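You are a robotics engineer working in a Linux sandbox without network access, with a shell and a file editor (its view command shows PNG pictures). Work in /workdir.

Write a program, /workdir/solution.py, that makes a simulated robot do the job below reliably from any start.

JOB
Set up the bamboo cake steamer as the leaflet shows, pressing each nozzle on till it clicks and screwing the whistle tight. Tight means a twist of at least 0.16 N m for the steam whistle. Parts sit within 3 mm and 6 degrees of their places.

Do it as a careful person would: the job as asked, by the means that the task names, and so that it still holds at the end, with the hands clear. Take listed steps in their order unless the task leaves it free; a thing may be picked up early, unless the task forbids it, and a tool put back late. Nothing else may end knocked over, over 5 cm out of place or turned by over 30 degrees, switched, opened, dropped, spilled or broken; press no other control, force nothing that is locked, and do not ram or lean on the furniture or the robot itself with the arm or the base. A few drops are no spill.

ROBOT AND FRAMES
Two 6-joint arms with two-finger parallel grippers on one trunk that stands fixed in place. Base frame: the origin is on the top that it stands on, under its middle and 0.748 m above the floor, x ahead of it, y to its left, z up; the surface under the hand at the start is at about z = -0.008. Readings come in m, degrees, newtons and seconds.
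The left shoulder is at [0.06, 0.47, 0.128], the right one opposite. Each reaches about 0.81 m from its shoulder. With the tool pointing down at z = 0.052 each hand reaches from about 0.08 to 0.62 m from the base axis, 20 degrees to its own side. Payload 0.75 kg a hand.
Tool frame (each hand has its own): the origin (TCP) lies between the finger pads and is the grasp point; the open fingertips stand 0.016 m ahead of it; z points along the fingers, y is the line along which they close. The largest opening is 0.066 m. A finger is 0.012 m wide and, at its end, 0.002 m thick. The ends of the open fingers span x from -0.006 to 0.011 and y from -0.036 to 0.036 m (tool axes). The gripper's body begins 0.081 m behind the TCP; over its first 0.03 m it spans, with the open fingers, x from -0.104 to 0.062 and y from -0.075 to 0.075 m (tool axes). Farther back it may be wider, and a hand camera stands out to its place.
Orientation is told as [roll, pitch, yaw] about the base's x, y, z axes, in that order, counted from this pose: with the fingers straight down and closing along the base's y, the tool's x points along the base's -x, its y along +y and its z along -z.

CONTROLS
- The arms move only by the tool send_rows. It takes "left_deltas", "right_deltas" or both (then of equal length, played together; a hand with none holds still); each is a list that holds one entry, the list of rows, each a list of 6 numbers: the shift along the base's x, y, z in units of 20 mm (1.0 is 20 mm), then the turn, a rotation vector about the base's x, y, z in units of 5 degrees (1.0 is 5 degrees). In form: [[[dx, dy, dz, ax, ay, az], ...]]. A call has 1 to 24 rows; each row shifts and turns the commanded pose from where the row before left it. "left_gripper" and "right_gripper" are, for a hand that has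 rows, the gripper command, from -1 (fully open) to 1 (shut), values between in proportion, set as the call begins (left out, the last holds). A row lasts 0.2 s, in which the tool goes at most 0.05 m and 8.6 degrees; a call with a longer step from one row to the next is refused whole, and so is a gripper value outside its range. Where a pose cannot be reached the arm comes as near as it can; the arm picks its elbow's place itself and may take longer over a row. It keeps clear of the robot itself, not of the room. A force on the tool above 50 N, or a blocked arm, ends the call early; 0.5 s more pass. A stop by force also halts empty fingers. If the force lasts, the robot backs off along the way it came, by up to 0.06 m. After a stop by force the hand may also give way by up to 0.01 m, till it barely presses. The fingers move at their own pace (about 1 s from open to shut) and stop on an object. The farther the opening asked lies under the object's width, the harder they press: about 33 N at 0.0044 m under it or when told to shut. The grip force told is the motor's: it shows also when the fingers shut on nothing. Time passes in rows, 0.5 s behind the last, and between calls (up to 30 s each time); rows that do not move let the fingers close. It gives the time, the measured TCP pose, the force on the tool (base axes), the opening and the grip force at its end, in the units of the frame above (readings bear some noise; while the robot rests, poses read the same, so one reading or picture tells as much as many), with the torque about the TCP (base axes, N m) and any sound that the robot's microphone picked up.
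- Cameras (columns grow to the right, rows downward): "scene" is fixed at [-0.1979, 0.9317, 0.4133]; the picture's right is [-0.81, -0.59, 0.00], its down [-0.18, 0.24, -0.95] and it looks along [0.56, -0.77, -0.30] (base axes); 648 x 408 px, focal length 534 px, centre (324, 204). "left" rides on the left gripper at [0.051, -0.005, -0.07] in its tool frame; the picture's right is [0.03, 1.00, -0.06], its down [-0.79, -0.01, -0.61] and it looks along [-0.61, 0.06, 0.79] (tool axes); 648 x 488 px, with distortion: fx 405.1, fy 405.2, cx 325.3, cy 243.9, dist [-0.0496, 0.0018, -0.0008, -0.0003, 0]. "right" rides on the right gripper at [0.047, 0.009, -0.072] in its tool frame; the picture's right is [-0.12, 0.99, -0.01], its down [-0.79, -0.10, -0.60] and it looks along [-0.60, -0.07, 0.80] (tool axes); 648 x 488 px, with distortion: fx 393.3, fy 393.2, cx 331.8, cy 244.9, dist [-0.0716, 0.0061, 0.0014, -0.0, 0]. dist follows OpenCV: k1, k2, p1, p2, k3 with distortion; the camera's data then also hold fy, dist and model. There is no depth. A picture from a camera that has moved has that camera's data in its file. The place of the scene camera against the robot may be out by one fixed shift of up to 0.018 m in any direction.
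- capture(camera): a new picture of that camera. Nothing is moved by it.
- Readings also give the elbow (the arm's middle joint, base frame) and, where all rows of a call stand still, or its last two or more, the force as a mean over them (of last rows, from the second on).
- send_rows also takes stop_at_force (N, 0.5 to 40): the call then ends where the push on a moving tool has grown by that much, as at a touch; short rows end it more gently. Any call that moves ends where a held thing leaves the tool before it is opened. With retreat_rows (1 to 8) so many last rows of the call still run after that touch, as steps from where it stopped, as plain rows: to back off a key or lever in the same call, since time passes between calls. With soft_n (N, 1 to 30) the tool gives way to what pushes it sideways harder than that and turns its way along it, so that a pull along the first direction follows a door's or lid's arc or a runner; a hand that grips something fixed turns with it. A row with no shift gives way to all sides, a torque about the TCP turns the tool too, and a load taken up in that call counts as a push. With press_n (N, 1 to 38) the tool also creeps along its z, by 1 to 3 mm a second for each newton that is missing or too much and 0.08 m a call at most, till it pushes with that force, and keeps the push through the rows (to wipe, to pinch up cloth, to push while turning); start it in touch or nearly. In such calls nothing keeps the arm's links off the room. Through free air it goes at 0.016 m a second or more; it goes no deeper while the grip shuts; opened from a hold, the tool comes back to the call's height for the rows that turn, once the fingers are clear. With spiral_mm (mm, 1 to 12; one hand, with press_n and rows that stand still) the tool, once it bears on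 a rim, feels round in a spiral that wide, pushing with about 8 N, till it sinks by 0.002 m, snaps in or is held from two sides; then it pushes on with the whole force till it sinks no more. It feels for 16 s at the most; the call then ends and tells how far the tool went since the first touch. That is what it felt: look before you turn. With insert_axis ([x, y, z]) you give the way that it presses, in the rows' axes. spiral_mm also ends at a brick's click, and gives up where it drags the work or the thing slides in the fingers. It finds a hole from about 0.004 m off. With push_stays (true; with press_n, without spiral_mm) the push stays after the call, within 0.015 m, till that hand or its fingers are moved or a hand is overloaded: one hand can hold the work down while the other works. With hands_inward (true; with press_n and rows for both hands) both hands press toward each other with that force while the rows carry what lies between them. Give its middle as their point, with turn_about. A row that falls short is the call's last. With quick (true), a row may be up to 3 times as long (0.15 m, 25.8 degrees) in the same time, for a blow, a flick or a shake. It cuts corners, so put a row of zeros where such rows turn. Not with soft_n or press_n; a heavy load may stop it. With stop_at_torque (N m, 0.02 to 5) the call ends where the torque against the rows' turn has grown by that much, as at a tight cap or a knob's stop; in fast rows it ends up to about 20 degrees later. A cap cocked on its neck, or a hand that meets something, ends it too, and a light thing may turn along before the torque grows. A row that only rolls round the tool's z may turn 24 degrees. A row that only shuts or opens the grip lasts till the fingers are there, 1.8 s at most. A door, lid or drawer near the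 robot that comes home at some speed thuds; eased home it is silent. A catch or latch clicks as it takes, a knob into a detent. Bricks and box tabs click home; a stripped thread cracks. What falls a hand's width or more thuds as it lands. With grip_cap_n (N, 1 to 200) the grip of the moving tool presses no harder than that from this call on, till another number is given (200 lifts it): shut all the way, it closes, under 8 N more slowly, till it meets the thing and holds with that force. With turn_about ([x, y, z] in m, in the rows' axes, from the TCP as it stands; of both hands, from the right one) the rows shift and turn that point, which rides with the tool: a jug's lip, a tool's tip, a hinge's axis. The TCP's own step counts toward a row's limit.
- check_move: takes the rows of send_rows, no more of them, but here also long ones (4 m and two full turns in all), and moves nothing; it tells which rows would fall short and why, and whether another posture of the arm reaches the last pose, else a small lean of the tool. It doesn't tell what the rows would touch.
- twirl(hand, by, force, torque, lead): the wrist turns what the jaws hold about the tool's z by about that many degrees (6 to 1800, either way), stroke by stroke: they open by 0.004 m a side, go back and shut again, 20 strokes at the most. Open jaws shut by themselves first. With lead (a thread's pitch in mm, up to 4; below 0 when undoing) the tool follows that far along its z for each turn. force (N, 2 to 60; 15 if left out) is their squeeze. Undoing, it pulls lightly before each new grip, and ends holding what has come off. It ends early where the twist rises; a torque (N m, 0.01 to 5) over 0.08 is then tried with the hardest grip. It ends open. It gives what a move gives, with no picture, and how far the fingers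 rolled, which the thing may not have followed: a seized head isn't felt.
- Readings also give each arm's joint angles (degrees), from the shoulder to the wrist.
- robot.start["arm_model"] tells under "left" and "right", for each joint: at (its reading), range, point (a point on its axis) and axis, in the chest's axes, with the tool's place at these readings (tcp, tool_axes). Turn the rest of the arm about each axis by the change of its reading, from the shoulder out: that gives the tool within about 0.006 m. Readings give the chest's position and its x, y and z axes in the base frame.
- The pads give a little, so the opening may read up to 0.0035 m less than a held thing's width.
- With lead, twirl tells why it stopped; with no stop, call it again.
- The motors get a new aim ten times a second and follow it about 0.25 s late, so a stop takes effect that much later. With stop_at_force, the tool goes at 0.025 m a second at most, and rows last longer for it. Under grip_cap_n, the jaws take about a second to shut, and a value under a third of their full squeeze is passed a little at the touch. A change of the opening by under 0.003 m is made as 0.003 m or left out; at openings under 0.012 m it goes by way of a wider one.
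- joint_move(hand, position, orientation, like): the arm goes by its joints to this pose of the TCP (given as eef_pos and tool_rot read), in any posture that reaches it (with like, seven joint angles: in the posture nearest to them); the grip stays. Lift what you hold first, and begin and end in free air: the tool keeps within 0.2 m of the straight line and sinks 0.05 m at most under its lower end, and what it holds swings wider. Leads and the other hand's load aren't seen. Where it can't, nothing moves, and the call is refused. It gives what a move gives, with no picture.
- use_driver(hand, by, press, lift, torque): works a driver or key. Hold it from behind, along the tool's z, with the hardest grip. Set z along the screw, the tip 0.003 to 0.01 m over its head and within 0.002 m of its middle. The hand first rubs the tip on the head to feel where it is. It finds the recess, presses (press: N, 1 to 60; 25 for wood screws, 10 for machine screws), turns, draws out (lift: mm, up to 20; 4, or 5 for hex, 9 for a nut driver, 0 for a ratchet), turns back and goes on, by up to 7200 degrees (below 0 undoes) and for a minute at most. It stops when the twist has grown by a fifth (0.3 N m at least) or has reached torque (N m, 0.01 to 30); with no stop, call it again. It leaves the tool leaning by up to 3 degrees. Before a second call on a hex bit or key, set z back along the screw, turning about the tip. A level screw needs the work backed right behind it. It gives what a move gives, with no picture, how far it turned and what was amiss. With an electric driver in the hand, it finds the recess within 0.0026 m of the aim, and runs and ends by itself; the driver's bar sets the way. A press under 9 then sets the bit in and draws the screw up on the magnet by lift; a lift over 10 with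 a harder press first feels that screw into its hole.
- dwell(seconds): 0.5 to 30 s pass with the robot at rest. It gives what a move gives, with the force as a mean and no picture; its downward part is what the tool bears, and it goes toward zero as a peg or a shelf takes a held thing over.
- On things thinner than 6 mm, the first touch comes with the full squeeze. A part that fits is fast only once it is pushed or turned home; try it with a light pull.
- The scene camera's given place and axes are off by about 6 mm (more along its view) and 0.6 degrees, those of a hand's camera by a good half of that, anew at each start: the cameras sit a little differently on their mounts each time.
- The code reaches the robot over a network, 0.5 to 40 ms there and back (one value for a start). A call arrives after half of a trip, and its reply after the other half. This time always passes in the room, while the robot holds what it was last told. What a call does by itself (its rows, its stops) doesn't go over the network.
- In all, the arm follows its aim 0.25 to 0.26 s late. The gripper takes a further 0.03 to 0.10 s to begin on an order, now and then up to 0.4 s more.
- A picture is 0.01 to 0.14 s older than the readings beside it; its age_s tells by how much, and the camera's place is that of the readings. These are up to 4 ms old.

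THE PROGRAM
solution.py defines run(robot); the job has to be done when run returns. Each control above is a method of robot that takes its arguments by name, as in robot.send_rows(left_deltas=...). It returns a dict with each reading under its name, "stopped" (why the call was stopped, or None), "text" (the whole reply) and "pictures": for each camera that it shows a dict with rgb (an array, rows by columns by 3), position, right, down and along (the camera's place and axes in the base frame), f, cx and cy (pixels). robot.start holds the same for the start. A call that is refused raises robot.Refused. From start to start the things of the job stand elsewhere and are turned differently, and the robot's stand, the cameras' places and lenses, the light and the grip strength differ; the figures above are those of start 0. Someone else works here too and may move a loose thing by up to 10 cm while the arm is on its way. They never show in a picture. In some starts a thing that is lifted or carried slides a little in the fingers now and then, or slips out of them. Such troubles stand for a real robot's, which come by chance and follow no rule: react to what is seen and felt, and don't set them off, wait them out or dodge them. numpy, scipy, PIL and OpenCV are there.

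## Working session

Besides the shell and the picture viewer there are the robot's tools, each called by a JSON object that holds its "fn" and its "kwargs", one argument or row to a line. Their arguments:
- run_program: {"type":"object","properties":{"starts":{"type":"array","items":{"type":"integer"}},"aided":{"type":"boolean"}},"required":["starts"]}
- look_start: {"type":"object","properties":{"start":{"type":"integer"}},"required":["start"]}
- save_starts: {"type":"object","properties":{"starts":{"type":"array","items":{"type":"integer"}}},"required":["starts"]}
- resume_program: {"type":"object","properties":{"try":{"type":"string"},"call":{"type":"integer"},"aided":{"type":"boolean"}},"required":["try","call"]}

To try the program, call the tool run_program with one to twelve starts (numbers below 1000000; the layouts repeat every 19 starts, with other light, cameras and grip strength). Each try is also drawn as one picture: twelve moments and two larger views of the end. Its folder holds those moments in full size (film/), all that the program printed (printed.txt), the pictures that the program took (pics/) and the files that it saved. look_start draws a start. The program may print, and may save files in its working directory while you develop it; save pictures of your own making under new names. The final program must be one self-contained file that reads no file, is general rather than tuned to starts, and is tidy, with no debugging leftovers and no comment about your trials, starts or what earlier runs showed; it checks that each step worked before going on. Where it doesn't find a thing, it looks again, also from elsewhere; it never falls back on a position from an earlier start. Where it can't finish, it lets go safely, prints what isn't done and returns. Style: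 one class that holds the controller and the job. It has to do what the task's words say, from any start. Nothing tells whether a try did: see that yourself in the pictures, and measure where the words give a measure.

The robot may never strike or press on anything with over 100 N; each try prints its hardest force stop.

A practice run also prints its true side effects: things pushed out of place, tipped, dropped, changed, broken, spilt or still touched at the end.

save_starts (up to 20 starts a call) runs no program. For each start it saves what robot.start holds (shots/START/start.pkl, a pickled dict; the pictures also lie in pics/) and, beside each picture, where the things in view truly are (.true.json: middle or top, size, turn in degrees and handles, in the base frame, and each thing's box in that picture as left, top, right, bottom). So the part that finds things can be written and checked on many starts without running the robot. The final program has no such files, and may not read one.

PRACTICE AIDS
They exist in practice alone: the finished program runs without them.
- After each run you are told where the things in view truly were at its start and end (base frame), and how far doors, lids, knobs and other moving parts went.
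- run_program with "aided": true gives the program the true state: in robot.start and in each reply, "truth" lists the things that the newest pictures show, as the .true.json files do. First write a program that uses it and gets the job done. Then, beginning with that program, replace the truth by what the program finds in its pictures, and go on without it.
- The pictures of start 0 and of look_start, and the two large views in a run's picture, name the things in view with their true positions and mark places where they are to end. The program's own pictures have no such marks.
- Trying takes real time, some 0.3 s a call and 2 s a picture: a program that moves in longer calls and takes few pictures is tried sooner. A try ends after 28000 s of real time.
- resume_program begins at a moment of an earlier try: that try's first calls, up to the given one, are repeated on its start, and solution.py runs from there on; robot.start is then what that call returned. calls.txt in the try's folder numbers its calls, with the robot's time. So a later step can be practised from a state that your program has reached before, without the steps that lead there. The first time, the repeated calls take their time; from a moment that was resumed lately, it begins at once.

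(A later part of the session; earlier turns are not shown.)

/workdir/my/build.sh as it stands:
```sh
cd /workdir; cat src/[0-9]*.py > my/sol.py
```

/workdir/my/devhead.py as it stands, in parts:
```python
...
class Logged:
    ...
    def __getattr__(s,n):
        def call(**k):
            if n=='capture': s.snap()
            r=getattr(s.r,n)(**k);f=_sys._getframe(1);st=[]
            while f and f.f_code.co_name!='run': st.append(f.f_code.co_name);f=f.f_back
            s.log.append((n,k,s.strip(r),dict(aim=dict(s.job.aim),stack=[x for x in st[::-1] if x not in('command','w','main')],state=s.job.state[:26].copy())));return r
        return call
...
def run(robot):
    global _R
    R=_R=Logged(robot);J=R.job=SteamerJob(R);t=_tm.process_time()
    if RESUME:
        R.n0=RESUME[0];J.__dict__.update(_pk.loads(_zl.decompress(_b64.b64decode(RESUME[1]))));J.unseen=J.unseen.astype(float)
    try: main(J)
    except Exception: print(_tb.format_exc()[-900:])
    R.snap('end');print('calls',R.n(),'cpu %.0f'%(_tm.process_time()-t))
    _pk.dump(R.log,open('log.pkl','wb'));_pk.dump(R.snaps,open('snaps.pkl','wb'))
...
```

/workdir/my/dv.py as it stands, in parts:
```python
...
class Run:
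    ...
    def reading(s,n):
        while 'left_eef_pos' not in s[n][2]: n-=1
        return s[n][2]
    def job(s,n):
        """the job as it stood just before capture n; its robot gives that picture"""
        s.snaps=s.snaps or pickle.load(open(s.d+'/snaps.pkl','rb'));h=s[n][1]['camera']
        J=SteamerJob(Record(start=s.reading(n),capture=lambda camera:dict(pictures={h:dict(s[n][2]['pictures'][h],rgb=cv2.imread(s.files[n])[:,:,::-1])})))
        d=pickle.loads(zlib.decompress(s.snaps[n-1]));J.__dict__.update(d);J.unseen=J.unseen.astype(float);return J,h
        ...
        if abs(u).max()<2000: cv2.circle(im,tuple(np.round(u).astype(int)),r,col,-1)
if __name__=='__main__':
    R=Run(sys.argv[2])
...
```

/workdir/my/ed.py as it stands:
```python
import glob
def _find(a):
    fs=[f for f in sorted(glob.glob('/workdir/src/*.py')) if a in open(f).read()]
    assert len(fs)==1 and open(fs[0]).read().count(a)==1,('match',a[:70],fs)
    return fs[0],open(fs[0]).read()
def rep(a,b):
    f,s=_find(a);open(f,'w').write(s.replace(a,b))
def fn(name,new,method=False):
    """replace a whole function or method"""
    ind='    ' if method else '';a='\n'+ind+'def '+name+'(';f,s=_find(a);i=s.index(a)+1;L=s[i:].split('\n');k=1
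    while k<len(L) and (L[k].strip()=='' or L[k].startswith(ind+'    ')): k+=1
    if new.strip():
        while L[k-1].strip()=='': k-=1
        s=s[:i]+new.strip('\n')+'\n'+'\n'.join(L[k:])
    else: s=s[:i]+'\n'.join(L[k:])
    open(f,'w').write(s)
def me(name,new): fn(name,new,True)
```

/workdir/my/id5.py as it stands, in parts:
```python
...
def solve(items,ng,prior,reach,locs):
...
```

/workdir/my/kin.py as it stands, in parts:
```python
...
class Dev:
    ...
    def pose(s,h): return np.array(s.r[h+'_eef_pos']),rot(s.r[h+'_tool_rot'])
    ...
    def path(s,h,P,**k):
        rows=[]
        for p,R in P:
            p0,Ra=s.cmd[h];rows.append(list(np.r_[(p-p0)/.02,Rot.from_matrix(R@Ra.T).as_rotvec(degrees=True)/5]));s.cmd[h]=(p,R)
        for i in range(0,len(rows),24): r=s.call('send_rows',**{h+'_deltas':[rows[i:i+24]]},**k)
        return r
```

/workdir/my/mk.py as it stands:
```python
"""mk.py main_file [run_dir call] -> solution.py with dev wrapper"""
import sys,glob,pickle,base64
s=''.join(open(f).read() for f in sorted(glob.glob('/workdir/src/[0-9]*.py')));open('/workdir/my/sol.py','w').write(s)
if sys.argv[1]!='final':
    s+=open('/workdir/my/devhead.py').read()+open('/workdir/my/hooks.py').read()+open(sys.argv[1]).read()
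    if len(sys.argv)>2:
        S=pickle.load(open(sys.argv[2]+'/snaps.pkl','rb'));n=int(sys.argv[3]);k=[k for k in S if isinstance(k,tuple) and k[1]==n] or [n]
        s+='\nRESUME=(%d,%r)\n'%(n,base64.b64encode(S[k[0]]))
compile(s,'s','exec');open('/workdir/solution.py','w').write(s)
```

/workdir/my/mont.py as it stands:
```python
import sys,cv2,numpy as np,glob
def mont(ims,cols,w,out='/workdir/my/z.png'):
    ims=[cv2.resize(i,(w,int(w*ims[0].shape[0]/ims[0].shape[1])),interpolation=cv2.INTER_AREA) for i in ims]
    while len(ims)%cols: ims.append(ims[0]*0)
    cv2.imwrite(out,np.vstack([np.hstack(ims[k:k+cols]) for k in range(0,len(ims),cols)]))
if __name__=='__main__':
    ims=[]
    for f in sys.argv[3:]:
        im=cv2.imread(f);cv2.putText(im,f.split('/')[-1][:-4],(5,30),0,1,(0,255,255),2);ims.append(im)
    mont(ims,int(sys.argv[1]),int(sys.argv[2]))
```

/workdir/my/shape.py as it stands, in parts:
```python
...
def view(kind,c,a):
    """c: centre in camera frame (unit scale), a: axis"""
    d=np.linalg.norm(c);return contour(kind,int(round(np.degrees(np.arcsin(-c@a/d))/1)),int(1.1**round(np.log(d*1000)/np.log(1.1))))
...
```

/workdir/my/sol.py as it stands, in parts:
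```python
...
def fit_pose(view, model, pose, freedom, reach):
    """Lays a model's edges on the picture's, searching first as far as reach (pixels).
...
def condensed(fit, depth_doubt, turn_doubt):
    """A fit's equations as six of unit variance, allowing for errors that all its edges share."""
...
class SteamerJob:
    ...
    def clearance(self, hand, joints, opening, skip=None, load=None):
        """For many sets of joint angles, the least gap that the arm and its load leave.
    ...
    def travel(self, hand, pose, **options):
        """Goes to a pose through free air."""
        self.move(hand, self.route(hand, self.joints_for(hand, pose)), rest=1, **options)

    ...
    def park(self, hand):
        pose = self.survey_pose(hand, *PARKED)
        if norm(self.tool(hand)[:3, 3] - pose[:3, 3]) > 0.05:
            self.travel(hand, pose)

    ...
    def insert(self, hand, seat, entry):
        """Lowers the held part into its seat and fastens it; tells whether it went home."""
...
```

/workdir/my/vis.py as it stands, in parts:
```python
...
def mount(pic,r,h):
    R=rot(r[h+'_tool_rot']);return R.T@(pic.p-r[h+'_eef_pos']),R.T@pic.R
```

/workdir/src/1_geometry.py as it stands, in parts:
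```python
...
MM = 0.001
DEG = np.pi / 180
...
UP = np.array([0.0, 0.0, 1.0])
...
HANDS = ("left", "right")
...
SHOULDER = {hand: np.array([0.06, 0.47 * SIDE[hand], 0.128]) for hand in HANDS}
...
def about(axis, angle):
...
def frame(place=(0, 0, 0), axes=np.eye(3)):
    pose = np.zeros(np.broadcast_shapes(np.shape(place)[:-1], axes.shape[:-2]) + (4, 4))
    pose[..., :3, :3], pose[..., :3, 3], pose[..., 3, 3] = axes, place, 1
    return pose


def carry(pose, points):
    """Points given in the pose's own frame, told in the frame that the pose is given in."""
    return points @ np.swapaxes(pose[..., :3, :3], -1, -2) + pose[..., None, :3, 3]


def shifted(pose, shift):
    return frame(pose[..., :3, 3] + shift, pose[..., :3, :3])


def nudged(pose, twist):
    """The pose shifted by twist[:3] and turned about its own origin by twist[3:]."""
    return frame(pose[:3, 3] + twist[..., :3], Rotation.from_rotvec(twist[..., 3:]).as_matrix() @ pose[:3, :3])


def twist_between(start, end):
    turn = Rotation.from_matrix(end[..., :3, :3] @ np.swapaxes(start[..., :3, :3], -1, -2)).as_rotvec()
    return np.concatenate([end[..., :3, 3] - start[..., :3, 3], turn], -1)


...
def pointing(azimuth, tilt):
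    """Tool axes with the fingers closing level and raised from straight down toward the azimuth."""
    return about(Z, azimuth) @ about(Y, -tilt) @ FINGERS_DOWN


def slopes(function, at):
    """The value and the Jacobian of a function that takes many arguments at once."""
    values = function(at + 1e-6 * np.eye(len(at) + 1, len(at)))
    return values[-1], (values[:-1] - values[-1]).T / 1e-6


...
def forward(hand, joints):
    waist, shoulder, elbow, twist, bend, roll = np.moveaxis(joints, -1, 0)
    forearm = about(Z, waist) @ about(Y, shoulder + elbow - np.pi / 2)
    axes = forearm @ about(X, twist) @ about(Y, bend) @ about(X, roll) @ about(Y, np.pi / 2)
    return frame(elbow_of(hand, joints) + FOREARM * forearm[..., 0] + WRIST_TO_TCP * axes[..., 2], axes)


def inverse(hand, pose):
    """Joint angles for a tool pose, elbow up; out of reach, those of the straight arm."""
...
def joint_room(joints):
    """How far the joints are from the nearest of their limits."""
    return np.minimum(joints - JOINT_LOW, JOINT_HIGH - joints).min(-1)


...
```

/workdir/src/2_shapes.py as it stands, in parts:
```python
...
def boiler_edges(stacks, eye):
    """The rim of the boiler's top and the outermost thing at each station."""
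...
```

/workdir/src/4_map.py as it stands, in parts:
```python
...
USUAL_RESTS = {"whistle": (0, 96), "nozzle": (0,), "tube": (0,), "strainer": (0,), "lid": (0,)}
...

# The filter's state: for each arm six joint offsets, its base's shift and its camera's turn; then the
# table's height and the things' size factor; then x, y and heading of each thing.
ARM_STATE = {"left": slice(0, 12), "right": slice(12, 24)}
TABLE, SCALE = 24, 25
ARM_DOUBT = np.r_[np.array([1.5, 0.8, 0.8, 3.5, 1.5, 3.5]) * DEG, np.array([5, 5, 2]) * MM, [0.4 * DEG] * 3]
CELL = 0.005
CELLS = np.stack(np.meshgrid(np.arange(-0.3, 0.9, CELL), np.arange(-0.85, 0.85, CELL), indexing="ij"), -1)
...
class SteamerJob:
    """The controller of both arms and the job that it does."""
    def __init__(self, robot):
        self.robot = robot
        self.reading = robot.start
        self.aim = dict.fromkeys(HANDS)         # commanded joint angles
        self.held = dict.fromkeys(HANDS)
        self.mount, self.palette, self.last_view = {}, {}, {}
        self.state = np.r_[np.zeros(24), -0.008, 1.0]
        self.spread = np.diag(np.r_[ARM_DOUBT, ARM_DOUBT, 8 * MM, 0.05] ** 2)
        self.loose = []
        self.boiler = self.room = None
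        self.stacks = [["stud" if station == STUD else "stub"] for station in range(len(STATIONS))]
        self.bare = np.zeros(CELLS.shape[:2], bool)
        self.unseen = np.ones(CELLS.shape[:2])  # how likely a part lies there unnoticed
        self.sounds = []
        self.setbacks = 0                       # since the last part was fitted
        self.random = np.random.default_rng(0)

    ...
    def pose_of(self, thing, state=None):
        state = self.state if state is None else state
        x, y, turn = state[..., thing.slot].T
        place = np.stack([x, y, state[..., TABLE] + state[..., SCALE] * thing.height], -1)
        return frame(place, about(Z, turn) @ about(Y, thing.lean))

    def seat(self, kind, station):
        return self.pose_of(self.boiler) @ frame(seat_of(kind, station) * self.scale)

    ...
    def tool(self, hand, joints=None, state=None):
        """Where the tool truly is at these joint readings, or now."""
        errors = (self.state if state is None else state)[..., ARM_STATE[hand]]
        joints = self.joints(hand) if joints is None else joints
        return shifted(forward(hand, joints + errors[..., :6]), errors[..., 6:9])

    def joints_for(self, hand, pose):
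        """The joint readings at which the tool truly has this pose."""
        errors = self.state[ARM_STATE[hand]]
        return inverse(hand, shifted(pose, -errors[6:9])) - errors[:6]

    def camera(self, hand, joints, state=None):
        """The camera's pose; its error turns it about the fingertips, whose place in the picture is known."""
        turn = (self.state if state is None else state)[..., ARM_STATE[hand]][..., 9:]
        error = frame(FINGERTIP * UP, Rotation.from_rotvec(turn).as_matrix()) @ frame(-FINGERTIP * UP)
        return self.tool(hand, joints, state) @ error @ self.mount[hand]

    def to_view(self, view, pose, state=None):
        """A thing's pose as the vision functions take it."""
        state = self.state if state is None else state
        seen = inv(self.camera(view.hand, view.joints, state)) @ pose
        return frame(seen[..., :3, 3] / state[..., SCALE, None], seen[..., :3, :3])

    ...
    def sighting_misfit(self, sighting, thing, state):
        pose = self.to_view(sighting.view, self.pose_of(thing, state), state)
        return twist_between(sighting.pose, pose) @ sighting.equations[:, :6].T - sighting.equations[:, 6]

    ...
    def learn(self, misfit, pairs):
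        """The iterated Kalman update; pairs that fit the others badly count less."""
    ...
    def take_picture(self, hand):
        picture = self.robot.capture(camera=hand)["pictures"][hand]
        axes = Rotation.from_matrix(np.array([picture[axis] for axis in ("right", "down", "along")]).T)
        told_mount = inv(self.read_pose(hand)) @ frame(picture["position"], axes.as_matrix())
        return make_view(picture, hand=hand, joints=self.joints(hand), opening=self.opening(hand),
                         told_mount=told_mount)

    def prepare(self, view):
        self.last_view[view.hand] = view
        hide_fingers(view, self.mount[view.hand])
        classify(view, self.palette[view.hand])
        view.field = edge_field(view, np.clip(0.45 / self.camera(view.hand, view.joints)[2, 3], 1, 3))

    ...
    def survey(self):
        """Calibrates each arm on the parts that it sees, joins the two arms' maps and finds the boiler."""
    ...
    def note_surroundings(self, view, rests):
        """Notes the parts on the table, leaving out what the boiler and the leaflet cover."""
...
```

```bash
cd /workdir && sed -i 's/print(_tb.format_exc()\[-900:\])/print(_tb.format_exc()[-420:])/' my/devhead.py; for r in "015_start4 61 77" "015_start4 86 95" "015_start8 67 72" "015_start8 84 89" "015_start8 100 106"; do python my/dv.py t $r l | grep -v capture; echo; done; python my/dv.py o 015_start4 3 500 60 68 88;  cp my/z.png my/z1.png; python my/dv.py o 015_start8 3 500 77 85 101; python -c "
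import cv2,numpy as np;cv2.imwrite('my/z.png',np.vstack([cv2.imread('my/z1.png'),cv2.imread('my/z.png')]))"
```

```text
61 supply/pick l [497.5 360.6  26.5] y11 F [-3  1  0] T 0.09 w34.0 0 lead [ 0.3 -0.1 -0.6  0.4 -0.3  0.3] 
62 supply/pick l [512.1 365.1   8.6] y10 F [-3  0  1] T 0.08 w34.0 0 lead [ 0.3 -0.2 -0.6  0.9 -0.3 -0.6] 
63 pick/settle l [516.7 366.2   4. ] y10 F [-4  1  2] T 0.08 w34.0 0 lead [ 0.3 -0.2 -0.7  0.2 -0.3  0.1] 
64 pick/set_grip l [517.3 366.8   3.7] y10 F [-4  0  1] T 0.06 w16.7 32 lead [ 0.2 -0.2 -0.6  0.7 -0.2 -0.6] 
65 supply/pick l [516.7 368.7  42.9] y11 F [ 0  0 -3] T -0.05 w16.7 32 lead [ 0.1 -2.2 -0.8 -0.6 -0.1  0.6] 
66 bring/travel l [287.   51.1  72.5] y-150 F [-1  5  0] T -0.11 w16.7 33 lead [-0.4  0.  -1.1  0.1  0.8  0.2] 
67 put_down/bring l [284.4  48.6  53.3] y-150 F [0 3 0] T -0.07 w16.7 32 lead [-0.2 -0.2 -0.5  0.2  0.3  0. ] 
69 lower/settle l [290.5  50.9  44.1] y-151 F [ 0 -2  8] T 0.05 w16.7 33 lead [ 0.1 -1.1  0.  -1.  -0.7  0.1] 
70 lower/settle l [290.5  51.   43.9] y-151 F [-2  3 15] T 0.06 w16.7 33 lead [ 0.1  0.4 -0.3 -1.6 -0.8 -0.1] 
71 lower/settle l [290.6  50.5  43.7] y-151 F [-3  6 21] T 0.13 w16.7 32 lead [-0.   1.5 -0.5 -1.8 -0.7 -0.2] 
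72 lower/settle l [291.3  48.   43.3] y-151 F [-5 10 24] T 0.0 w16.7 33 lead [-0.1  2.2  0.2 -1.6 -1.1 -0.9] 
73 lower/settle l [290.8  47.8  43.3] y-151 F [-2  2 29] T 0.19 w16.7 33 lead [ 0.   2.5  0.5 -2.1 -1.3 -0.6] 
74 lower/settle l [290.8  47.7  43.2] y-151 F [-4  2 32] T 0.17 w16.7 33 lead [ 0.2  2.6  0.7 -2.3 -1.3 -0.6] 
75 put_down/lower l [290.   49.5  42.5] y-150 F [ 0 -1 20] T -0.17 w16.7 33 lead [ 0.2  2.   0.5 -2.4  0.2  0.6] 
76 withdraw/set_grip l [282.5  57.2  18.2] y-149 F [-1 -2  2] T 0.01 w33.6 0 lead [ 0.1 -0.2  0.  -0.   0.2  0.3] 
77 put_down/withdraw l [255.5  38.1  79.2] y-149 F [ 0  0 -3] T -0.08 w33.6 0 lead [-0.1 -2.7 -0.5 -0.1  0.2  0.4] 

86 bring/travel l [404.6  -0.7 124.8] y-47 F [-4  5 -2] T -0.02 w25.2 32 lead [ 0.1 -1.4  0.6 -0.1 -0.9 -0. ] 
87 fit/bring l [407.8  -0.6 107.3] y-46 F [ 7 -8  1] T -0.01 w25.2 32 lead [-0.1 -3.6  0.9 -0.1 -0.6  0.1] 
89 lower/settle l [406.5  -2.8  99.8] y-46 F [ 7 -9  2] T -0.02 w25.2 33 lead [-0.2 -3.5  0.9  0.2 -0.6 -0.1] 
90 lower/settle l [406.3  -2.3  97.2] y-46 F [ 6 -7  1] T -0.03 w25.2 32 lead [-0.2 -3.4  0.6  0.3 -0.4  0. ] 
91 lower/settle l [405.4  -1.2  90.3] y-46 F [ 6 -9  0] T 0.01 w25.2 32 lead [-0.2 -2.8 -0.5  0.3  0.2  0. ] 
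92 insert/lower l [406.2  -1.2  83.2] y-46 F [-3  6 -1] T -0.02 w25.2 32 lead [-0.2 -0.7  0.2  0.1 -0.5  0. ] 
93 insert/lower l [406.9  -1.7  81.2] y-46 F [ 4 -4  3] T -0.04 w25.3 33 lead [-0.3 -3.3  1.7 -0.2 -1.7  0. ] 
94 insert/lower l [406.7  -1.6  81.2] y-46 F [ 5 -5  4] T -0.04 w25.3 33 lead [-0.3 -2.6  1.2 -0.3 -1.2  0. ] 
95 insert/lower l [406.4  -1.8  80.9] y-46 F [-7 11  8] T -0.02 w25.3 33  

67 put_down/bring r [ 117.6 -203.3   23.9] y-0 F [0 0 1] T 0.02 w18.3 33 lead [ 0.3  0.1  0.1 -0.1 -0.1  0.1] 
69 lower/settle r [ 116.9 -205.1    9.8] y0 F [0 0 1] T 0.0 w18.3 32 lead [ 0.4  0.2  0.  -0.4 -0.2  0.5] 
70 lower/settle r [ 117.1 -204.2    3.8] y0 F [0 0 2] T 0.0 w18.3 32 lead [ 0.4  0.1  0.2 -0.5 -0.3  0.4] 
71 put_down/lower r [ 117.4 -204.     1.2] y0 F [ 0 -3 15] T 0.0 w18.3 32 lead [ 0.4  0.5  0.4 -0.4 -0.7  0.7] 
72 withdraw/set_grip r [ 117.6 -204.     1.2] y1 F [-1 -1  0] T -0.02 w35.4 0 lead [ 0.4  0.5  0.4 -0.4 -0.7  0.8] 

84 put_down/bring r [ 102.5 -205.    54.8] y15 F [0 0 2] T 0.03 w18.2 33 lead [-0.3  0.1 -0.1  0.2  0.3 -0.5] 
86 lower/settle r [ 102.4 -205.    37.8] y15 F [0 1 2] T 0.03 w18.2 32 lead [-0.2 -0.   0.1  0.3  0.  -0.2] 
87 lower/settle r [ 102.5 -204.8   33.7] y15 F [ 2 -3 10] T 0.05 w18.2 33 lead [-0.1  0.2  0.3  0.3 -0.4 -0.4] 
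88 put_down/lower r [ 102.7 -204.9   33.7] y14 F [ 7 -1 20] T 0.09 w18.2 33 lead [ 0.4  0.9  0.3 -0.1 -0.9 -0.6] 
89 withdraw/set_grip r [ 101.1 -205.7   26.7] y14 F [0 1 1] T -0.03 w35.2 0 lead [ 0.1 -0.  -0.1 -0.   0.2 -0. ] 

100 fit/bring r [ 398.1 -139.5  114.6] y45 F [-1 -2  0] T 0.0 w27.3 33 lead [-0.  -0.2 -0.5  0.1  0.1 -0.2] 
102 lower/settle r [ 399.1 -138.6  103.7] y45 F [1 0 2] T -0.02 w27.3 32 lead [ 0.1 -0.2  0.   0.2 -0.3 -0.2] 
103 lower/settle r [ 399.2 -137.8   97.1] y45 F [0 0 1] T 0.02 w27.3 33 lead [ 0.1 -0.2  0.1  0.3 -0.3 -0.3] 
104 insert/lower r [ 398.4 -137.9   93.1] y45 F [2 0 1] T -0.01 w27.3 33 lead [ 0.2 -0.2  0.2  0.  -0.6 -0. ] 
105 insert/lower r [ 399.  -137.8   87.9] y45 F [1 0 1] T 0.02 w27.3 33 lead [ 0.3 -0.4  0.4 -0.1 -0.6  0.3] 
106 insert/lower r [ 398.8 -138.    86.6] y45 F [-2 -3 16] T -0.01 w27.3 32  
```

View /workdir/my/z.png

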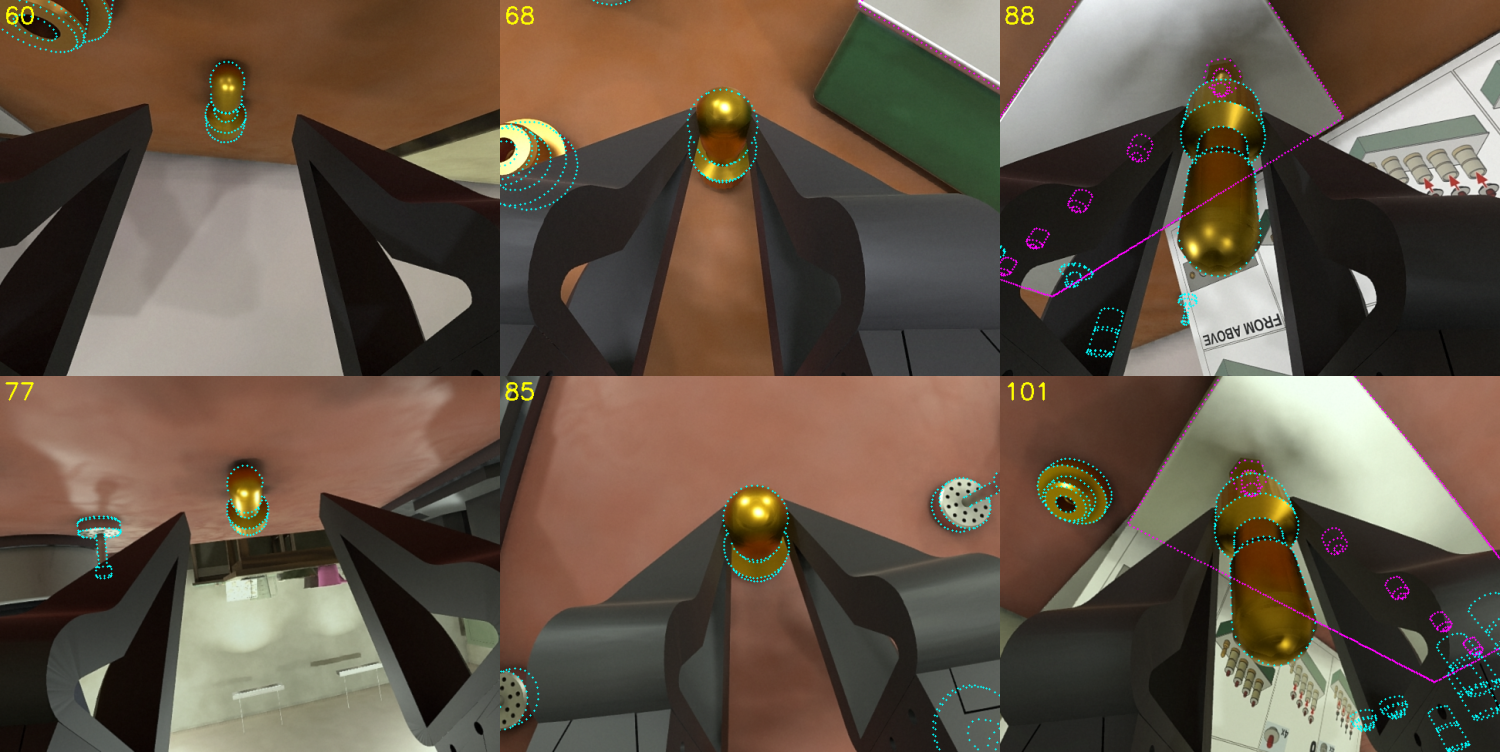

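```bash
cd /workdir && cat > my/m8.py <<'E'
def main(J):
    rg=np.random.default_rng(1)
    for h in HANDS:
        J.park(HANDS[h=='left']);P=[]
        while len(P)<26:
            t=J.seat('stub',rg.integers(0,5))[:3,3];A=pointing(rg.uniform(0,6.28),rg.choice([-50,-35,-15,-5,0,5,15,30])*DEG)
            p=frame(t,A)@frame(-J.mount[h][:3,3]-rg.uniform(.2,.3)*(about(Y,-24*DEG)@UP));q=J.joints_for(h,p[None])
            if joint_room(q)>.05 and abs(q[0,3])<1.7 and J.clearance(h,q,.066)>.04: P.append(p)
        for p in sorted(P,key=lambda p:J.joints_for(h,p)[5]): J.travel(h,p);J.take_picture(h)
E
python my/mk.py my/m8.py runs/015_start4 58; python - <<'E'
import sys;sys.path.insert(0,'my')
from dv import *
R=Run('015_start4');print(R[67][2]['left_joint angles'],R[63][2]['left_joint angles'])
E
```

```text
[80.6, 40.9, 0.0, 76.3, -44.2, 88.8, -61.8] [19.9, 17.3, 0.0, 122.2, -76.2, 19.5, 99.0]
```

{"fn": "resume_program", "kwargs": {
  "try": "015_start4",
  "call": 58,
  "aided": true
}}

```text
start 4: the program ran to its end; ended at 171 s after 107 calls; force stops 0; side effects: none; picture: runs/016_start4/film.png
truly, at the start (base frame, m): cake boiler middle [0.404, -0.13, 0.039], turned 88.0 degrees; bamboo tube middle [0.204, -0.283, 0.028], turned -169.0 degrees; tube lid middle [0.382, -0.38, 0.009], turned 67.0 degrees; bamboo tube middle [0.201, 0.361, 0.028], turned -49.0 degrees; tube strainer middle [0.283, 0.373, 0.016], turned 164.0 degrees; tube lid middle [0.286, -0.354, 0.009], turned 172.0 degrees; bamboo tube middle [0.363, 0.183, 0.028], turned 137.0 degrees; tube strainer middle [0.279, 0.294, 0.016], turned 97.0 degrees; tube lid middle [0.485, -0.356, 0.009], turned 132.0 degrees; bamboo tube middle [0.602, -0.473, 0.028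], turned -47.0 degrees; tube strainer middle [0.652, -0.321, 0.016], turned 146.0 degrees; tube lid middle [0.065, -0.321, 0.009], turned 67.0 degrees; steam nozzle middle [0.477, 0.292, 0.007], turned 161.0 degrees; steam nozzle middle [0.239, 0.134, 0.007], turned 37.0 degrees; steam nozzle middle [0.122, 0.062, 0.007], turned -139.0 degrees; steam whistle middle [0.536, 0.369, 0.007], turned -169.0 degrees
truly, at the end (base frame, m): cake boiler middle [0.404, -0.13, 0.039], turned 88.0 degrees; bamboo tube middle [0.204, -0.283, 0.028], turned -169.0 degrees; tube strainer middle [0.26, -0.135, 0.016], turned 148.0 degrees; tube lid middle [0.382, -0.38, 0.009], turned 67.0 degrees; bamboo tube middle [0.201, 0.361, 0.028], turned -49.0 degrees; tube strainer middle [0.283, 0.373, 0.016], turned 164.0 degrees; tube lid middle [0.286, -0.354, 0.009], turned 172.0 degrees; bamboo tube middle [0.363, 0.183, 0.028], turned 137.0 degrees; tube strainer middle [0.279, 0.294, 0.016], turned 97.0 degrees; tube lid middle [0.485, -0.356, 0.009], turned 132.0 degrees; bamboo tube middle [0.602, -0.473, 0.028], turned -47.0 degrees; tube lid middle [0.065, -0.321, 0.009], turned 67.0 degrees; steam nozzle middle [0.477, 0.292, 0.007], turned 161.0 degrees; steam nozzle middle [0.348, -0.513, 0.007], turned 22.0 degrees; steam nozzle middle [0.239, 0.134, 0.007], turned 37.0 degrees; steam whistle middle [0.536, 0.369, 0.007], turned -169.0 degrees
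calls 165 cpu 2
```

```bash
cd /workdir && cat > my/t8.py <<'E'
from fr3 import *
R=Run('016');D=[]
for n in sorted(R.files):
    J,h=R.job(n);v=J.take_picture(h);J.prepare(v);B=J.pose_of(J.boiler);P=J.to_view(v,B)
    f=max([fit_pose(v,lambda e:boiler_edges(J.stacks,e),P,np.diag([.005]*3+[.02]*3),r) for r in(8,16,28)],key=lambda f:f.quality)
    if f.quality<.5: continue
    f.equations=condensed(f,.002,.1*DEG)
    def mis(q): return J.sighting_misfit(Record(view=Record(hand=h,joints=q),pose=f.pose,equations=f.equations),J.boiler,J.state)
    r,A=slopes(mis,v.joints);_,S=slopes(lambda s:J.sighting_misfit(f,J.boiler,s),J.state)
    _,lev=slopes(lambda q:carry(forward(h,q),np.array([0,0,-.1]))[:,0],v.joints)
    D.append((h,v.joints,r,A,S,-lev[2],J.tool(h)))
pickle.dump((D,J.spread),open('my/flex.pkl','wb'));print(len(D))
E
python my/t8.py; cat > my/t9.py <<'E'
from fr3 import *
np.set_printoptions(precision=2)
D,P=pickle.load(open('my/flex.pkl','rb'));L=np.linalg.cholesky(P+np.diag(np.r_[ARM_DOUBT,ARM_DOUBT,np.full(len(P)-24,1e-5)]**2)*.2)
sc=np.array([1,.5,.3,.1,.1,.1])
M={'none':lambda q,l:np.zeros((6,0)),'lin34':lambda q,l:np.diag(l/sc)[:,3:5],'lin1234':lambda q,l:np.diag(l/sc)[:,1:5],'sgn34':lambda q,l:np.diag(np.tanh(l/sc*10))[:,3:5],
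'both':lambda q,l:np.c_[np.diag(l/sc)[:,1:5],np.diag(np.tanh(l/sc*10))[:,3:5]],'gain':lambda q,l:np.diag(q),'sincos':lambda q,l:np.c_[np.diag(np.sin(q)),np.diag(np.cos(q))]}
for h in HANDS:
  d=[x for x in D if x[0]==h];r=np.concatenate([x[2] for x in d]);print(h,len(d),'raw',r.std())
  for k,F in M.items():
    A=np.vstack([np.c_[x[4]@L,x[3]@F(x[1],x[5])*2*DEG] for x in d]);c=-np.linalg.solve(A.T@A+np.eye(A.shape[1]),A.T@r);print(' ',k,'%.2f'%(r+A@c).std(),c[len(P):]*2)
E
python my/t9.py
```

```text
52
left 26 raw 3.070785053130375
  none 1.59 []
  lin34 1.55 [-0.1   0.12]
  lin1234 1.55 [ 0.14 -0.11 -0.09  0.15]
  sgn34 1.56 [-0.06  0.69]
  both 1.55 [ 0.13 -0.07 -0.07  0.11 -0.02  0.41]
  gain 1.53 [-0.05 -0.23 -0.32  0.1  -0.25  0.  ]
  sincos 1.49 [ 0.04 -0.45 -0.32  0.05 -0.66  0.01 -0.13  0.01  0.45  0.15  0.11 -0.04]
right 26 raw 1.4098566819492595
  none 1.12 []
  lin34 1.09 [0.08 0.03]
  lin1234 1.09 [-0.15 -0.06  0.07  0.06]
  sgn34 1.12 [0.02 0.  ]
  both 1.08 [-0.14 -0.06  0.12  0.12 -0.04 -0.03]
  gain 1.06 [-0.21 -0.26 -0.17 -0.15 -0.09 -0.03]
  sincos 1.04 [-0.37 -0.26 -0.08 -0.16 -0.16 -0.08 -0.    0.27  0.23  0.42  0.1  -0.02]
```

```bash
cd /workdir && cat >> my/t9.py <<'E'
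R=Run('016');J,_=R.job(60);print('scale',J.scale,J.table)
U=np.r_[[DEG]*6,[MM]*3,[DEG]*3]
for h in HANDS:
  d=[x for x in D if x[0]==h];r=np.concatenate([x[2] for x in d]);A=np.vstack([x[4]@L for x in d]);c=-np.linalg.solve(A.T@A+np.eye(A.shape[1]),A.T@r);s=ARM_STATE[h]
  print(h,J.state[s]/U,'\n sd',np.sqrt(np.diag(P))[s]/U,'\n d',(L@c)[s]/U);print(norm((r+A@c).reshape(-1,6),axis=1).round(1))
  if h=='left':
    K,_=Run('015_start4').job(68);print('at 68',twist_between(K.tool(h),K.tool(h,None,J.state+L@c))/np.repeat([MM,DEG],3), (K.state[:12]-J.state[:12])/U)
E
python my/t9.py | tail -10;python my/dv.py o 015_start4 2 648 68 78
```

```text
scale 0.9791117934708188 -0.006490391248433505
left [-1.67  0.89  0.04  5.07  0.98 -6.88  4.91 -2.95  1.18 -0.3  -0.04 -0.08] 
 sd [0.3  0.12 0.11 0.03 0.13 0.4  4.24 3.51 1.52 0.03 0.04 0.4 ] 
 d [ 0.42 -0.16  0.01  0.54  0.13  0.48 -7.19 -5.48 -0.83 -0.06 -0.12  0.01]
[2.4 4.3 3.3 3.2 4.6 3.2 2.  3.9 7.4 3.6 3.7 4.4 3.2 4.9 2.6 1.8 2.8 2.9 4.1 5.8 3.2 3.9 2.5 3.5 3.6 6. ]
at 68 [-2.91 -4.14  1.56  0.41 -0.32 -0.04] [ 0.01 -0.01 -0.07  0.01  0.03  0.01 -0.02  0.2  -0.09  0.    0.01  0.  ]
right [ 0.97  0.2  -0.1  -3.59 -0.1   0.49 -4.87  2.17 -1.28  0.22 -0.23  0.  ] 
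 sd [0.31 0.11 0.11 0.03 0.11 0.4  4.22 3.5  1.51 0.03 0.03 0.4 ] 
 d [-0.    0.01  0.03  0.02  0.08  0.05  0.74  1.05 -0.09 -0.02  0.04  0.  ]
[4.5 3.8 5.  3.6 1.7 3.1 1.1 4.3 1.3 3.5 2.  2.3 2.5 2.  1.2 3.4 1.7 2.6 3.7 1.9 2.2 2.3 1.3 1.4 2.5 0.8]
```

View /workdir/my/z.png

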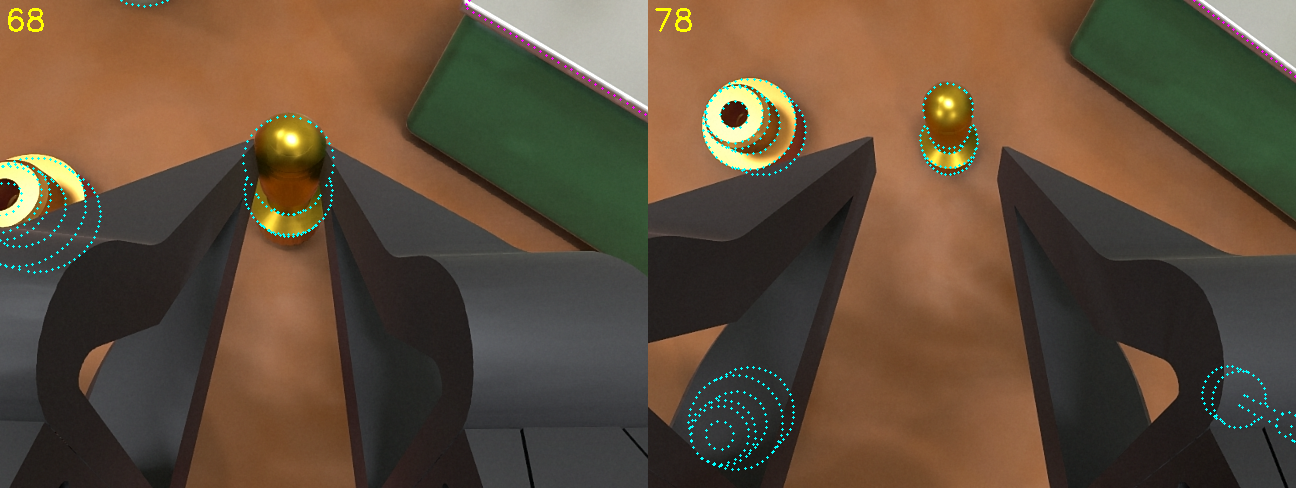

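```bash
cd /workdir && cat > my/rp.py <<'E'
from dv import *
import time
U=np.r_[[DEG]*6,[MM]*3,[DEG]*3]
def replay(name,cls=SteamerJob):
    R=Run(name);caps=iter(sorted(R.files));J=cls(Record(start=R[0][2]))
    def take(h):
        n=next(caps);J.reading=R.reading(n);J.robot=Record(capture=lambda camera:dict(pictures={h:dict(R[n][2]['pictures'][h],rgb=cv2.imread(R.files[n])[:,:,::-1])}));return SteamerJob.take_picture(J,h)
    J.take_picture=take;J.travel=J.move=J.regain_aim=lambda *a,**k:None;return J
if __name__=='__main__':
    np.set_printoptions(precision=2)
    J=replay(sys.argv[1]);f=J.note_parts
    def g(v,fits):
        r=f(v,fits)
        if v.hand=='left': print(len(r),len(J.loose),J.state[:12]/U,'%.3f %.1f'%(J.scale,J.table*1000))
        return r
    J.note_parts=g;J.survey()
E
python my/rp.py 015_start4
```

```text
3 3 [-0.02  0.09  0.09  0.57  0.42 -0.22  0.03 -0.05  0.04 -0.01  0.03 -0.  ] 0.992 -8.6
0 3 [-0.02  0.09  0.09  0.57  0.42 -0.22  0.03 -0.05  0.04 -0.01  0.03 -0.  ] 0.992 -8.6
0 3 [-0.02  0.09  0.09  0.57  0.42 -0.22  0.03 -0.05  0.04 -0.01  0.03 -0.  ] 0.992 -8.6
2 4 [-1.31  0.44  0.26  3.94  0.11 -5.36 -0.09 -0.45 -0.03 -0.    0.12 -0.07] 0.959 -7.5
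7 8 [-1.63  0.34 -0.28  4.25  0.43 -5.68 -0.12 -0.54 -0.53 -0.48  0.22 -0.07] 0.954 0.5
5 8 [-2.22  0.03 -0.11  4.31  1.19 -6.46 -0.03 -0.44 -0.12 -0.63  0.01 -0.09] 0.971 -6.0
3 8 [-2.37 -0.05  0.5   4.66  0.81 -6.6  -0.01 -0.52 -0.08 -0.43 -0.01 -0.09] 0.967 -6.8
5 8 [-2.1  -0.02  0.64  4.92  0.76 -6.73 -0.04 -0.61 -0.11 -0.34  0.   -0.08] 0.965 -6.2
7 11 [-2.09  0.43  0.49  5.03  0.61 -6.88 -0.1  -0.62  0.08 -0.31  0.06 -0.08] 0.970 -9.2
5 12 [-1.95  0.52  0.47  5.05  0.59 -6.9  -0.13 -0.65  0.12 -0.32  0.08 -0.08] 0.971 -10.0
5 13 [-1.87  0.47  0.27  5.03  0.74 -6.81 -0.15 -0.63  0.03 -0.35  0.05 -0.07] 0.973 -8.4
14 18 [-2.41  0.75  0.15  5.    0.75 -6.81  0.08 -0.52  0.08 -0.3   0.04 -0.08] 0.976 -9.3
5 18 [-2.52  0.93  0.1   4.99  0.67 -6.79  0.1  -0.46  0.16 -0.3   0.04 -0.08] 0.978 -10.6
3 3 [-1.71  0.84  0.05  5.05  0.94 -6.83  5.44 -2.63  1.29 -0.29  0.   -0.08] 0.980 -6.9
0 3 [-1.71  0.84  0.05  5.05  0.94 -6.83  5.44 -2.63  1.29 -0.29  0.   -0.08] 0.980 -6.9
0 3 [-1.71  0.84  0.05  5.05  0.94 -6.83  5.44 -2.63  1.29 -0.29  0.   -0.08] 0.980 -6.9
2 4 [-1.71  0.85  0.05  5.05  0.94 -6.83  5.45 -2.61  1.32 -0.29  0.01 -0.08] 0.980 -6.9
7 8 [-1.74  0.89  0.06  5.05  0.91 -6.86  5.54 -2.45  1.42 -0.29 -0.02 -0.08] 0.981 -7.2
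5 8 [-1.75  0.9   0.09  5.05  0.87 -6.87  5.53 -2.34  1.55 -0.3  -0.02 -0.08] 0.981 -7.4
3 8 [-1.73  0.89  0.08  5.05  0.88 -6.86  5.44 -2.34  1.53 -0.31 -0.02 -0.08] 0.981 -7.4
4 8 [-1.72  0.88  0.13  5.05  0.85 -6.86  5.28 -2.37  1.61 -0.31 -0.02 -0.08] 0.980 -7.4
3 8 [-1.72  0.89  0.12  5.06  0.85 -6.87  5.28 -2.34  1.63 -0.3  -0.02 -0.08] 0.980 -7.4
5 8 [-1.71  0.89  0.12  5.07  0.85 -6.89  5.02 -2.4   1.67 -0.3  -0.   -0.08] 0.980 -7.4
5 9 [-1.69  0.87  0.06  5.07  0.9  -6.87  4.95 -2.43  1.42 -0.31 -0.01 -0.08] 0.980 -7.1
9 13 [-1.73  0.86  0.06  5.08  0.93 -6.89  5.09 -2.55  1.35 -0.3  -0.02 -0.08] 0.980 -6.9
5 13 [-1.74  0.9   0.03  5.07  0.92 -6.87  5.34 -2.51  1.38 -0.3  -0.03 -0.08] 0.980 -7.0
```

```bash
cd /workdir && cat > my/t10.py <<'E'
from rp import *
J=replay('015_start4');PA=[];f=J.learn
def g(m,p):
    if m is twin_misfit: PA.clear()
    else: PA.extend(p)
    f(m,p)
J.learn=g;J.survey();n0=len(PA);R=Run('016')
for n in sorted(R.files):
    K,h=R.job(n);v=K.take_picture(h);J.prepare(v);J.spread[:24,:24]+=np.diag(np.r_[ARM_DOUBT,ARM_DOUBT]**2)*.01
    P=J.to_view(v,J.pose_of(J.boiler));ft=max([fit_pose(v,lambda e:boiler_edges(J.stacks,e),P,np.diag([.005]*3+[.02]*3),r) for r in(8,16,28)],key=lambda f:f.quality)
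    ft.equations=condensed(ft,.004,.3*DEG);J.learn(J.sighting_misfit,[(ft,J.boiler)]);J.note_surroundings(v,USUAL_RESTS)
    del v.rgb,v.colours,v.field
PA=[(Record(view=Record(hand=s.view.hand,joints=s.view.joints),pose=s.pose,equations=s.equations),t) for s,t in PA]
pickle.dump((PA,n0,J.state,J.mount),open('my/flex2.pkl','wb'))
E
python my/t10.py; cat > my/t11.py <<'E'
from rp import *
np.set_printoptions(precision=2)
PA,n0,S,mount=pickle.load(open('my/flex2.pkl','rb'));N=len(S)
def lev(h,q): return -slopes(lambda q:carry(forward(h,q),np.array([0,0,-.1]))[:,0],q)[1][2]/[1,.5,.3,.1,.1,.1]
class K(SteamerJob):
    def tool(s,h,q,state):
        e=state[...,ARM_STATE[h]];x=state[...,N:].reshape(*state.shape[:-1],2,-1)[...,HANDS.index(h),:];l=lev(h,q)
        T=forward(h,q+e[...,:6]+x[...,0:6]*l+x[...,6:12]*np.tanh(20*l)+x[...,12:18]*(q-[0,0,1.5,0,1.5,0]))
        B=frame(SHOULDER[h],Rotation.from_rotvec(x[...,18:21]).as_matrix())@frame(-SHOULDER[h])
        return shifted(B@T@frame(x[...,21:24]),e[...,6:9])
J=K(Record(start=None));J.mount=mount
for nm,ix in(('none',[]),('lin',range(6)),('sgn',range(9,11)),('gain',range(12,18)),('tilt',range(18,20)),('tcp',range(21,24))):
  for pairs in(PA,PA[:n0])[:1+(nm in('none','tcp'))]:
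    sd=np.zeros(24);u=np.r_[[DEG]*21,[MM]*3];ix=list(ix);sd[ix]=u[ix]*2
    J.state=np.r_[S,np.zeros(48)];J.spread=np.diag(np.r_[ARM_DOUBT,ARM_DOUBT,.008,.05,[.1]*(N-26),sd,sd]**2);J.learn(J.sighting_misfit,pairs)
    r=np.array([np.mean(J.sighting_misfit(*p,J.state)**2) for p in pairs]);hs=np.array([p[0].view.hand for p in pairs])
    for i,h in enumerate(HANDS): print(nm,len(pairs),h[0],'%.2f'%np.minimum(r[hs==h],5).mean(),(J.state[ARM_STATE[h]]/U)[[0,1,2,3,4,5,9,10]],(J.state[N:].reshape(2,-1)[i]/u)[ix],'%.3f'%J.scale)
E
python my/t11.py
```

```text
none 302 l 1.07 [-1.39  0.78  0.14  5.31  1.05 -6.95 -0.2  -0.18] [] 0.977
none 302 r 0.23 [ 1.24  0.19 -0.17 -3.58  0.05  0.49  0.21 -0.25] [] 0.977
none 124 l 0.46 [-1.38  0.93  0.03  5.13  1.04 -6.96 -0.29 -0.1 ] [] 0.978
none 124 r 0.17 [ 1.33  0.13 -0.1  -3.59 -0.03  0.5   0.23 -0.25] [] 0.978
lin 302 l 1.05 [-1.39  0.84 -0.14  5.31  1.13 -6.94 -0.21 -0.18] [ 0.   -0.04  0.18  0.01 -0.08  0.  ] 0.977
lin 302 r 0.22 [ 1.24  0.36 -0.28 -3.59  0.07  0.5   0.21 -0.23] [ 0.   -0.15  0.06  0.04 -0.    0.  ] 0.977
sgn 302 l 1.04 [-1.4   0.87  0.03  5.32  1.1  -6.94 -0.21 -0.2 ] [-0.01 -0.05] 0.977
sgn 302 r 0.23 [ 1.22  0.17 -0.16 -3.58  0.05  0.49  0.21 -0.25] [ 0.01 -0.  ] 0.977
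gain 302 l 1.04 [-1.48  0.76  0.23  5.29  0.97 -6.95 -0.2  -0.19] [-0.11 -0.21 -0.2  -0.1  -0.04  0.01] 0.975
gain 302 r 0.21 [ 1.35  0.31 -0.18 -3.59 -0.    0.49  0.21 -0.25] [-0.1  -0.2  -0.11 -0.08 -0.05  0.  ] 0.975
tilt 302 l 0.36 [-1.42  0.65  0.13  5.15  1.   -6.99 -0.24 -0.15] [ 0.43 -0.79] 0.979
tilt 302 r 0.18 [ 1.13 -0.19 -0.11 -3.6   0.07  0.49  0.22 -0.25] [-0.21  0.22] 0.979
tcp 302 l 1.04 [-1.39  0.78  0.14  5.31  1.05 -6.89 -0.12 -0.14] [-0.12  0.52 -0.09] 0.977
tcp 302 r 0.22 [ 1.24  0.19 -0.17 -3.59  0.05  0.52  0.26 -0.26] [ 0.07  0.29 -0.16] 0.977
tcp 124 l 0.42 [-1.4   0.77  0.02  5.12  1.11 -7.05 -0.44  0.04] [-0.96 -1.18 -0.03] 0.978
tcp 124 r 0.16 [ 1.34  0.12 -0.07 -3.59 -0.05  0.52  0.27 -0.23] [-0.06  0.33 -0.16] 0.978
```

```bash
cd /workdir && python - <<'E'
import sys;sys.path.insert(0,'my')
from ed import *
rep('''# The filter's state: for each arm six joint offsets, its base's shift and its camera's turn; then the
# table's height and the things' size factor; then x, y and heading of each thing.
ARM_STATE = {"left": slice(0, 12), "right": slice(12, 24)}
TABLE, SCALE = 24, 25
ARM_DOUBT = np.r_[np.array([1.5, 0.8, 0.8, 3.5, 1.5, 3.5]) * DEG, np.array([5, 5, 2]) * MM, [0.4 * DEG] * 3]
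''','''# The filter's state: for each arm six joint offsets, its base's shift and turn and its camera's turn;
# then the table's height and the things' size factor; then x, y and heading of each thing.
ARM_STATE = {"left": slice(0, 15), "right": slice(15, 30)}
TABLE, SCALE = 30, 31
ARM_DOUBT = np.r_[np.array([1.5, 0.8, 0.8, 3.5, 1.5, 3.5]) * DEG, np.array([5, 5, 2]) * MM,
                  np.array([0.6, 0.6, 0.1, 0.4, 0.4, 0.4]) * DEG]
''')
rep('np.r_[np.zeros(24), -0.008, 1.0]','np.r_[np.zeros(TABLE), -0.008, 1.0]')
me('tool','''
    def base_error(self, hand, state):
        errors = state[..., ARM_STATE[hand]]
        return nudged(frame(SHOULDER[hand]), errors[..., 6:12]) @ frame(-SHOULDER[hand])

    def tool(self, hand, joints=None, state=None):
        """Where the tool truly is at these joint readings, or now."""
        state = self.state if state is None else state
        joints = self.joints(hand) if joints is None else joints
        return self.base_error(hand, state) @ forward(hand, joints + state[..., ARM_STATE[hand]][..., :6])
''')
me('joints_for','''
    def joints_for(self, hand, pose):
        """The joint readings at which the tool truly has this pose."""
        return inverse(hand, inv(self.base_error(hand, self.state)) @ pose) - self.state[ARM_STATE[hand]][:6]
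''')
rep('[..., ARM_STATE[hand]][..., 9:]','[..., ARM_STATE[hand]][..., 12:]')
for f,a,b in(('my/devhead.py','state[:26]','state[:32]'),('my/rp.py','[DEG]*3]','[DEG]*6]'),('my/rp.py','[:12]','[:15]')):
    s=open(f).read().replace(a,b);open(f,'w').write(s)
E
sh my/build.sh; python my/rp.py 015_start4 | sed -n '5p;9p;13p;14p;26p'
```

```text
7 8 [-1.64  0.35 -0.27  4.13  0.42 -5.66 -0.11 -0.54 -0.54  0.23 -0.03 -0.01 -0.51  0.23 -0.07] 0.952 0.7
7 11 [-2.5   0.41  0.61  4.83  0.68 -6.71 -0.01 -0.59 -0.1   0.72 -0.66 -0.01 -0.3  -0.07 -0.09] 0.963 -6.4
5 18 [-2.02  0.76  0.17  5.02  0.71 -6.82 -0.22 -0.52  0.03  0.4  -0.61 -0.01 -0.3  -0.   -0.08] 0.976 -8.5
3 3 [-1.52  0.61  0.17  5.05  0.81 -6.84  3.64 -3.65  0.8   0.52 -0.65 -0.01 -0.3  -0.02 -0.09] 0.981 -6.8
5 13 [-1.56  0.72  0.15  5.07  0.8  -6.88  3.6  -3.51  1.    0.48 -0.61 -0.01 -0.3  -0.06 -0.09] 0.981 -7.0
```

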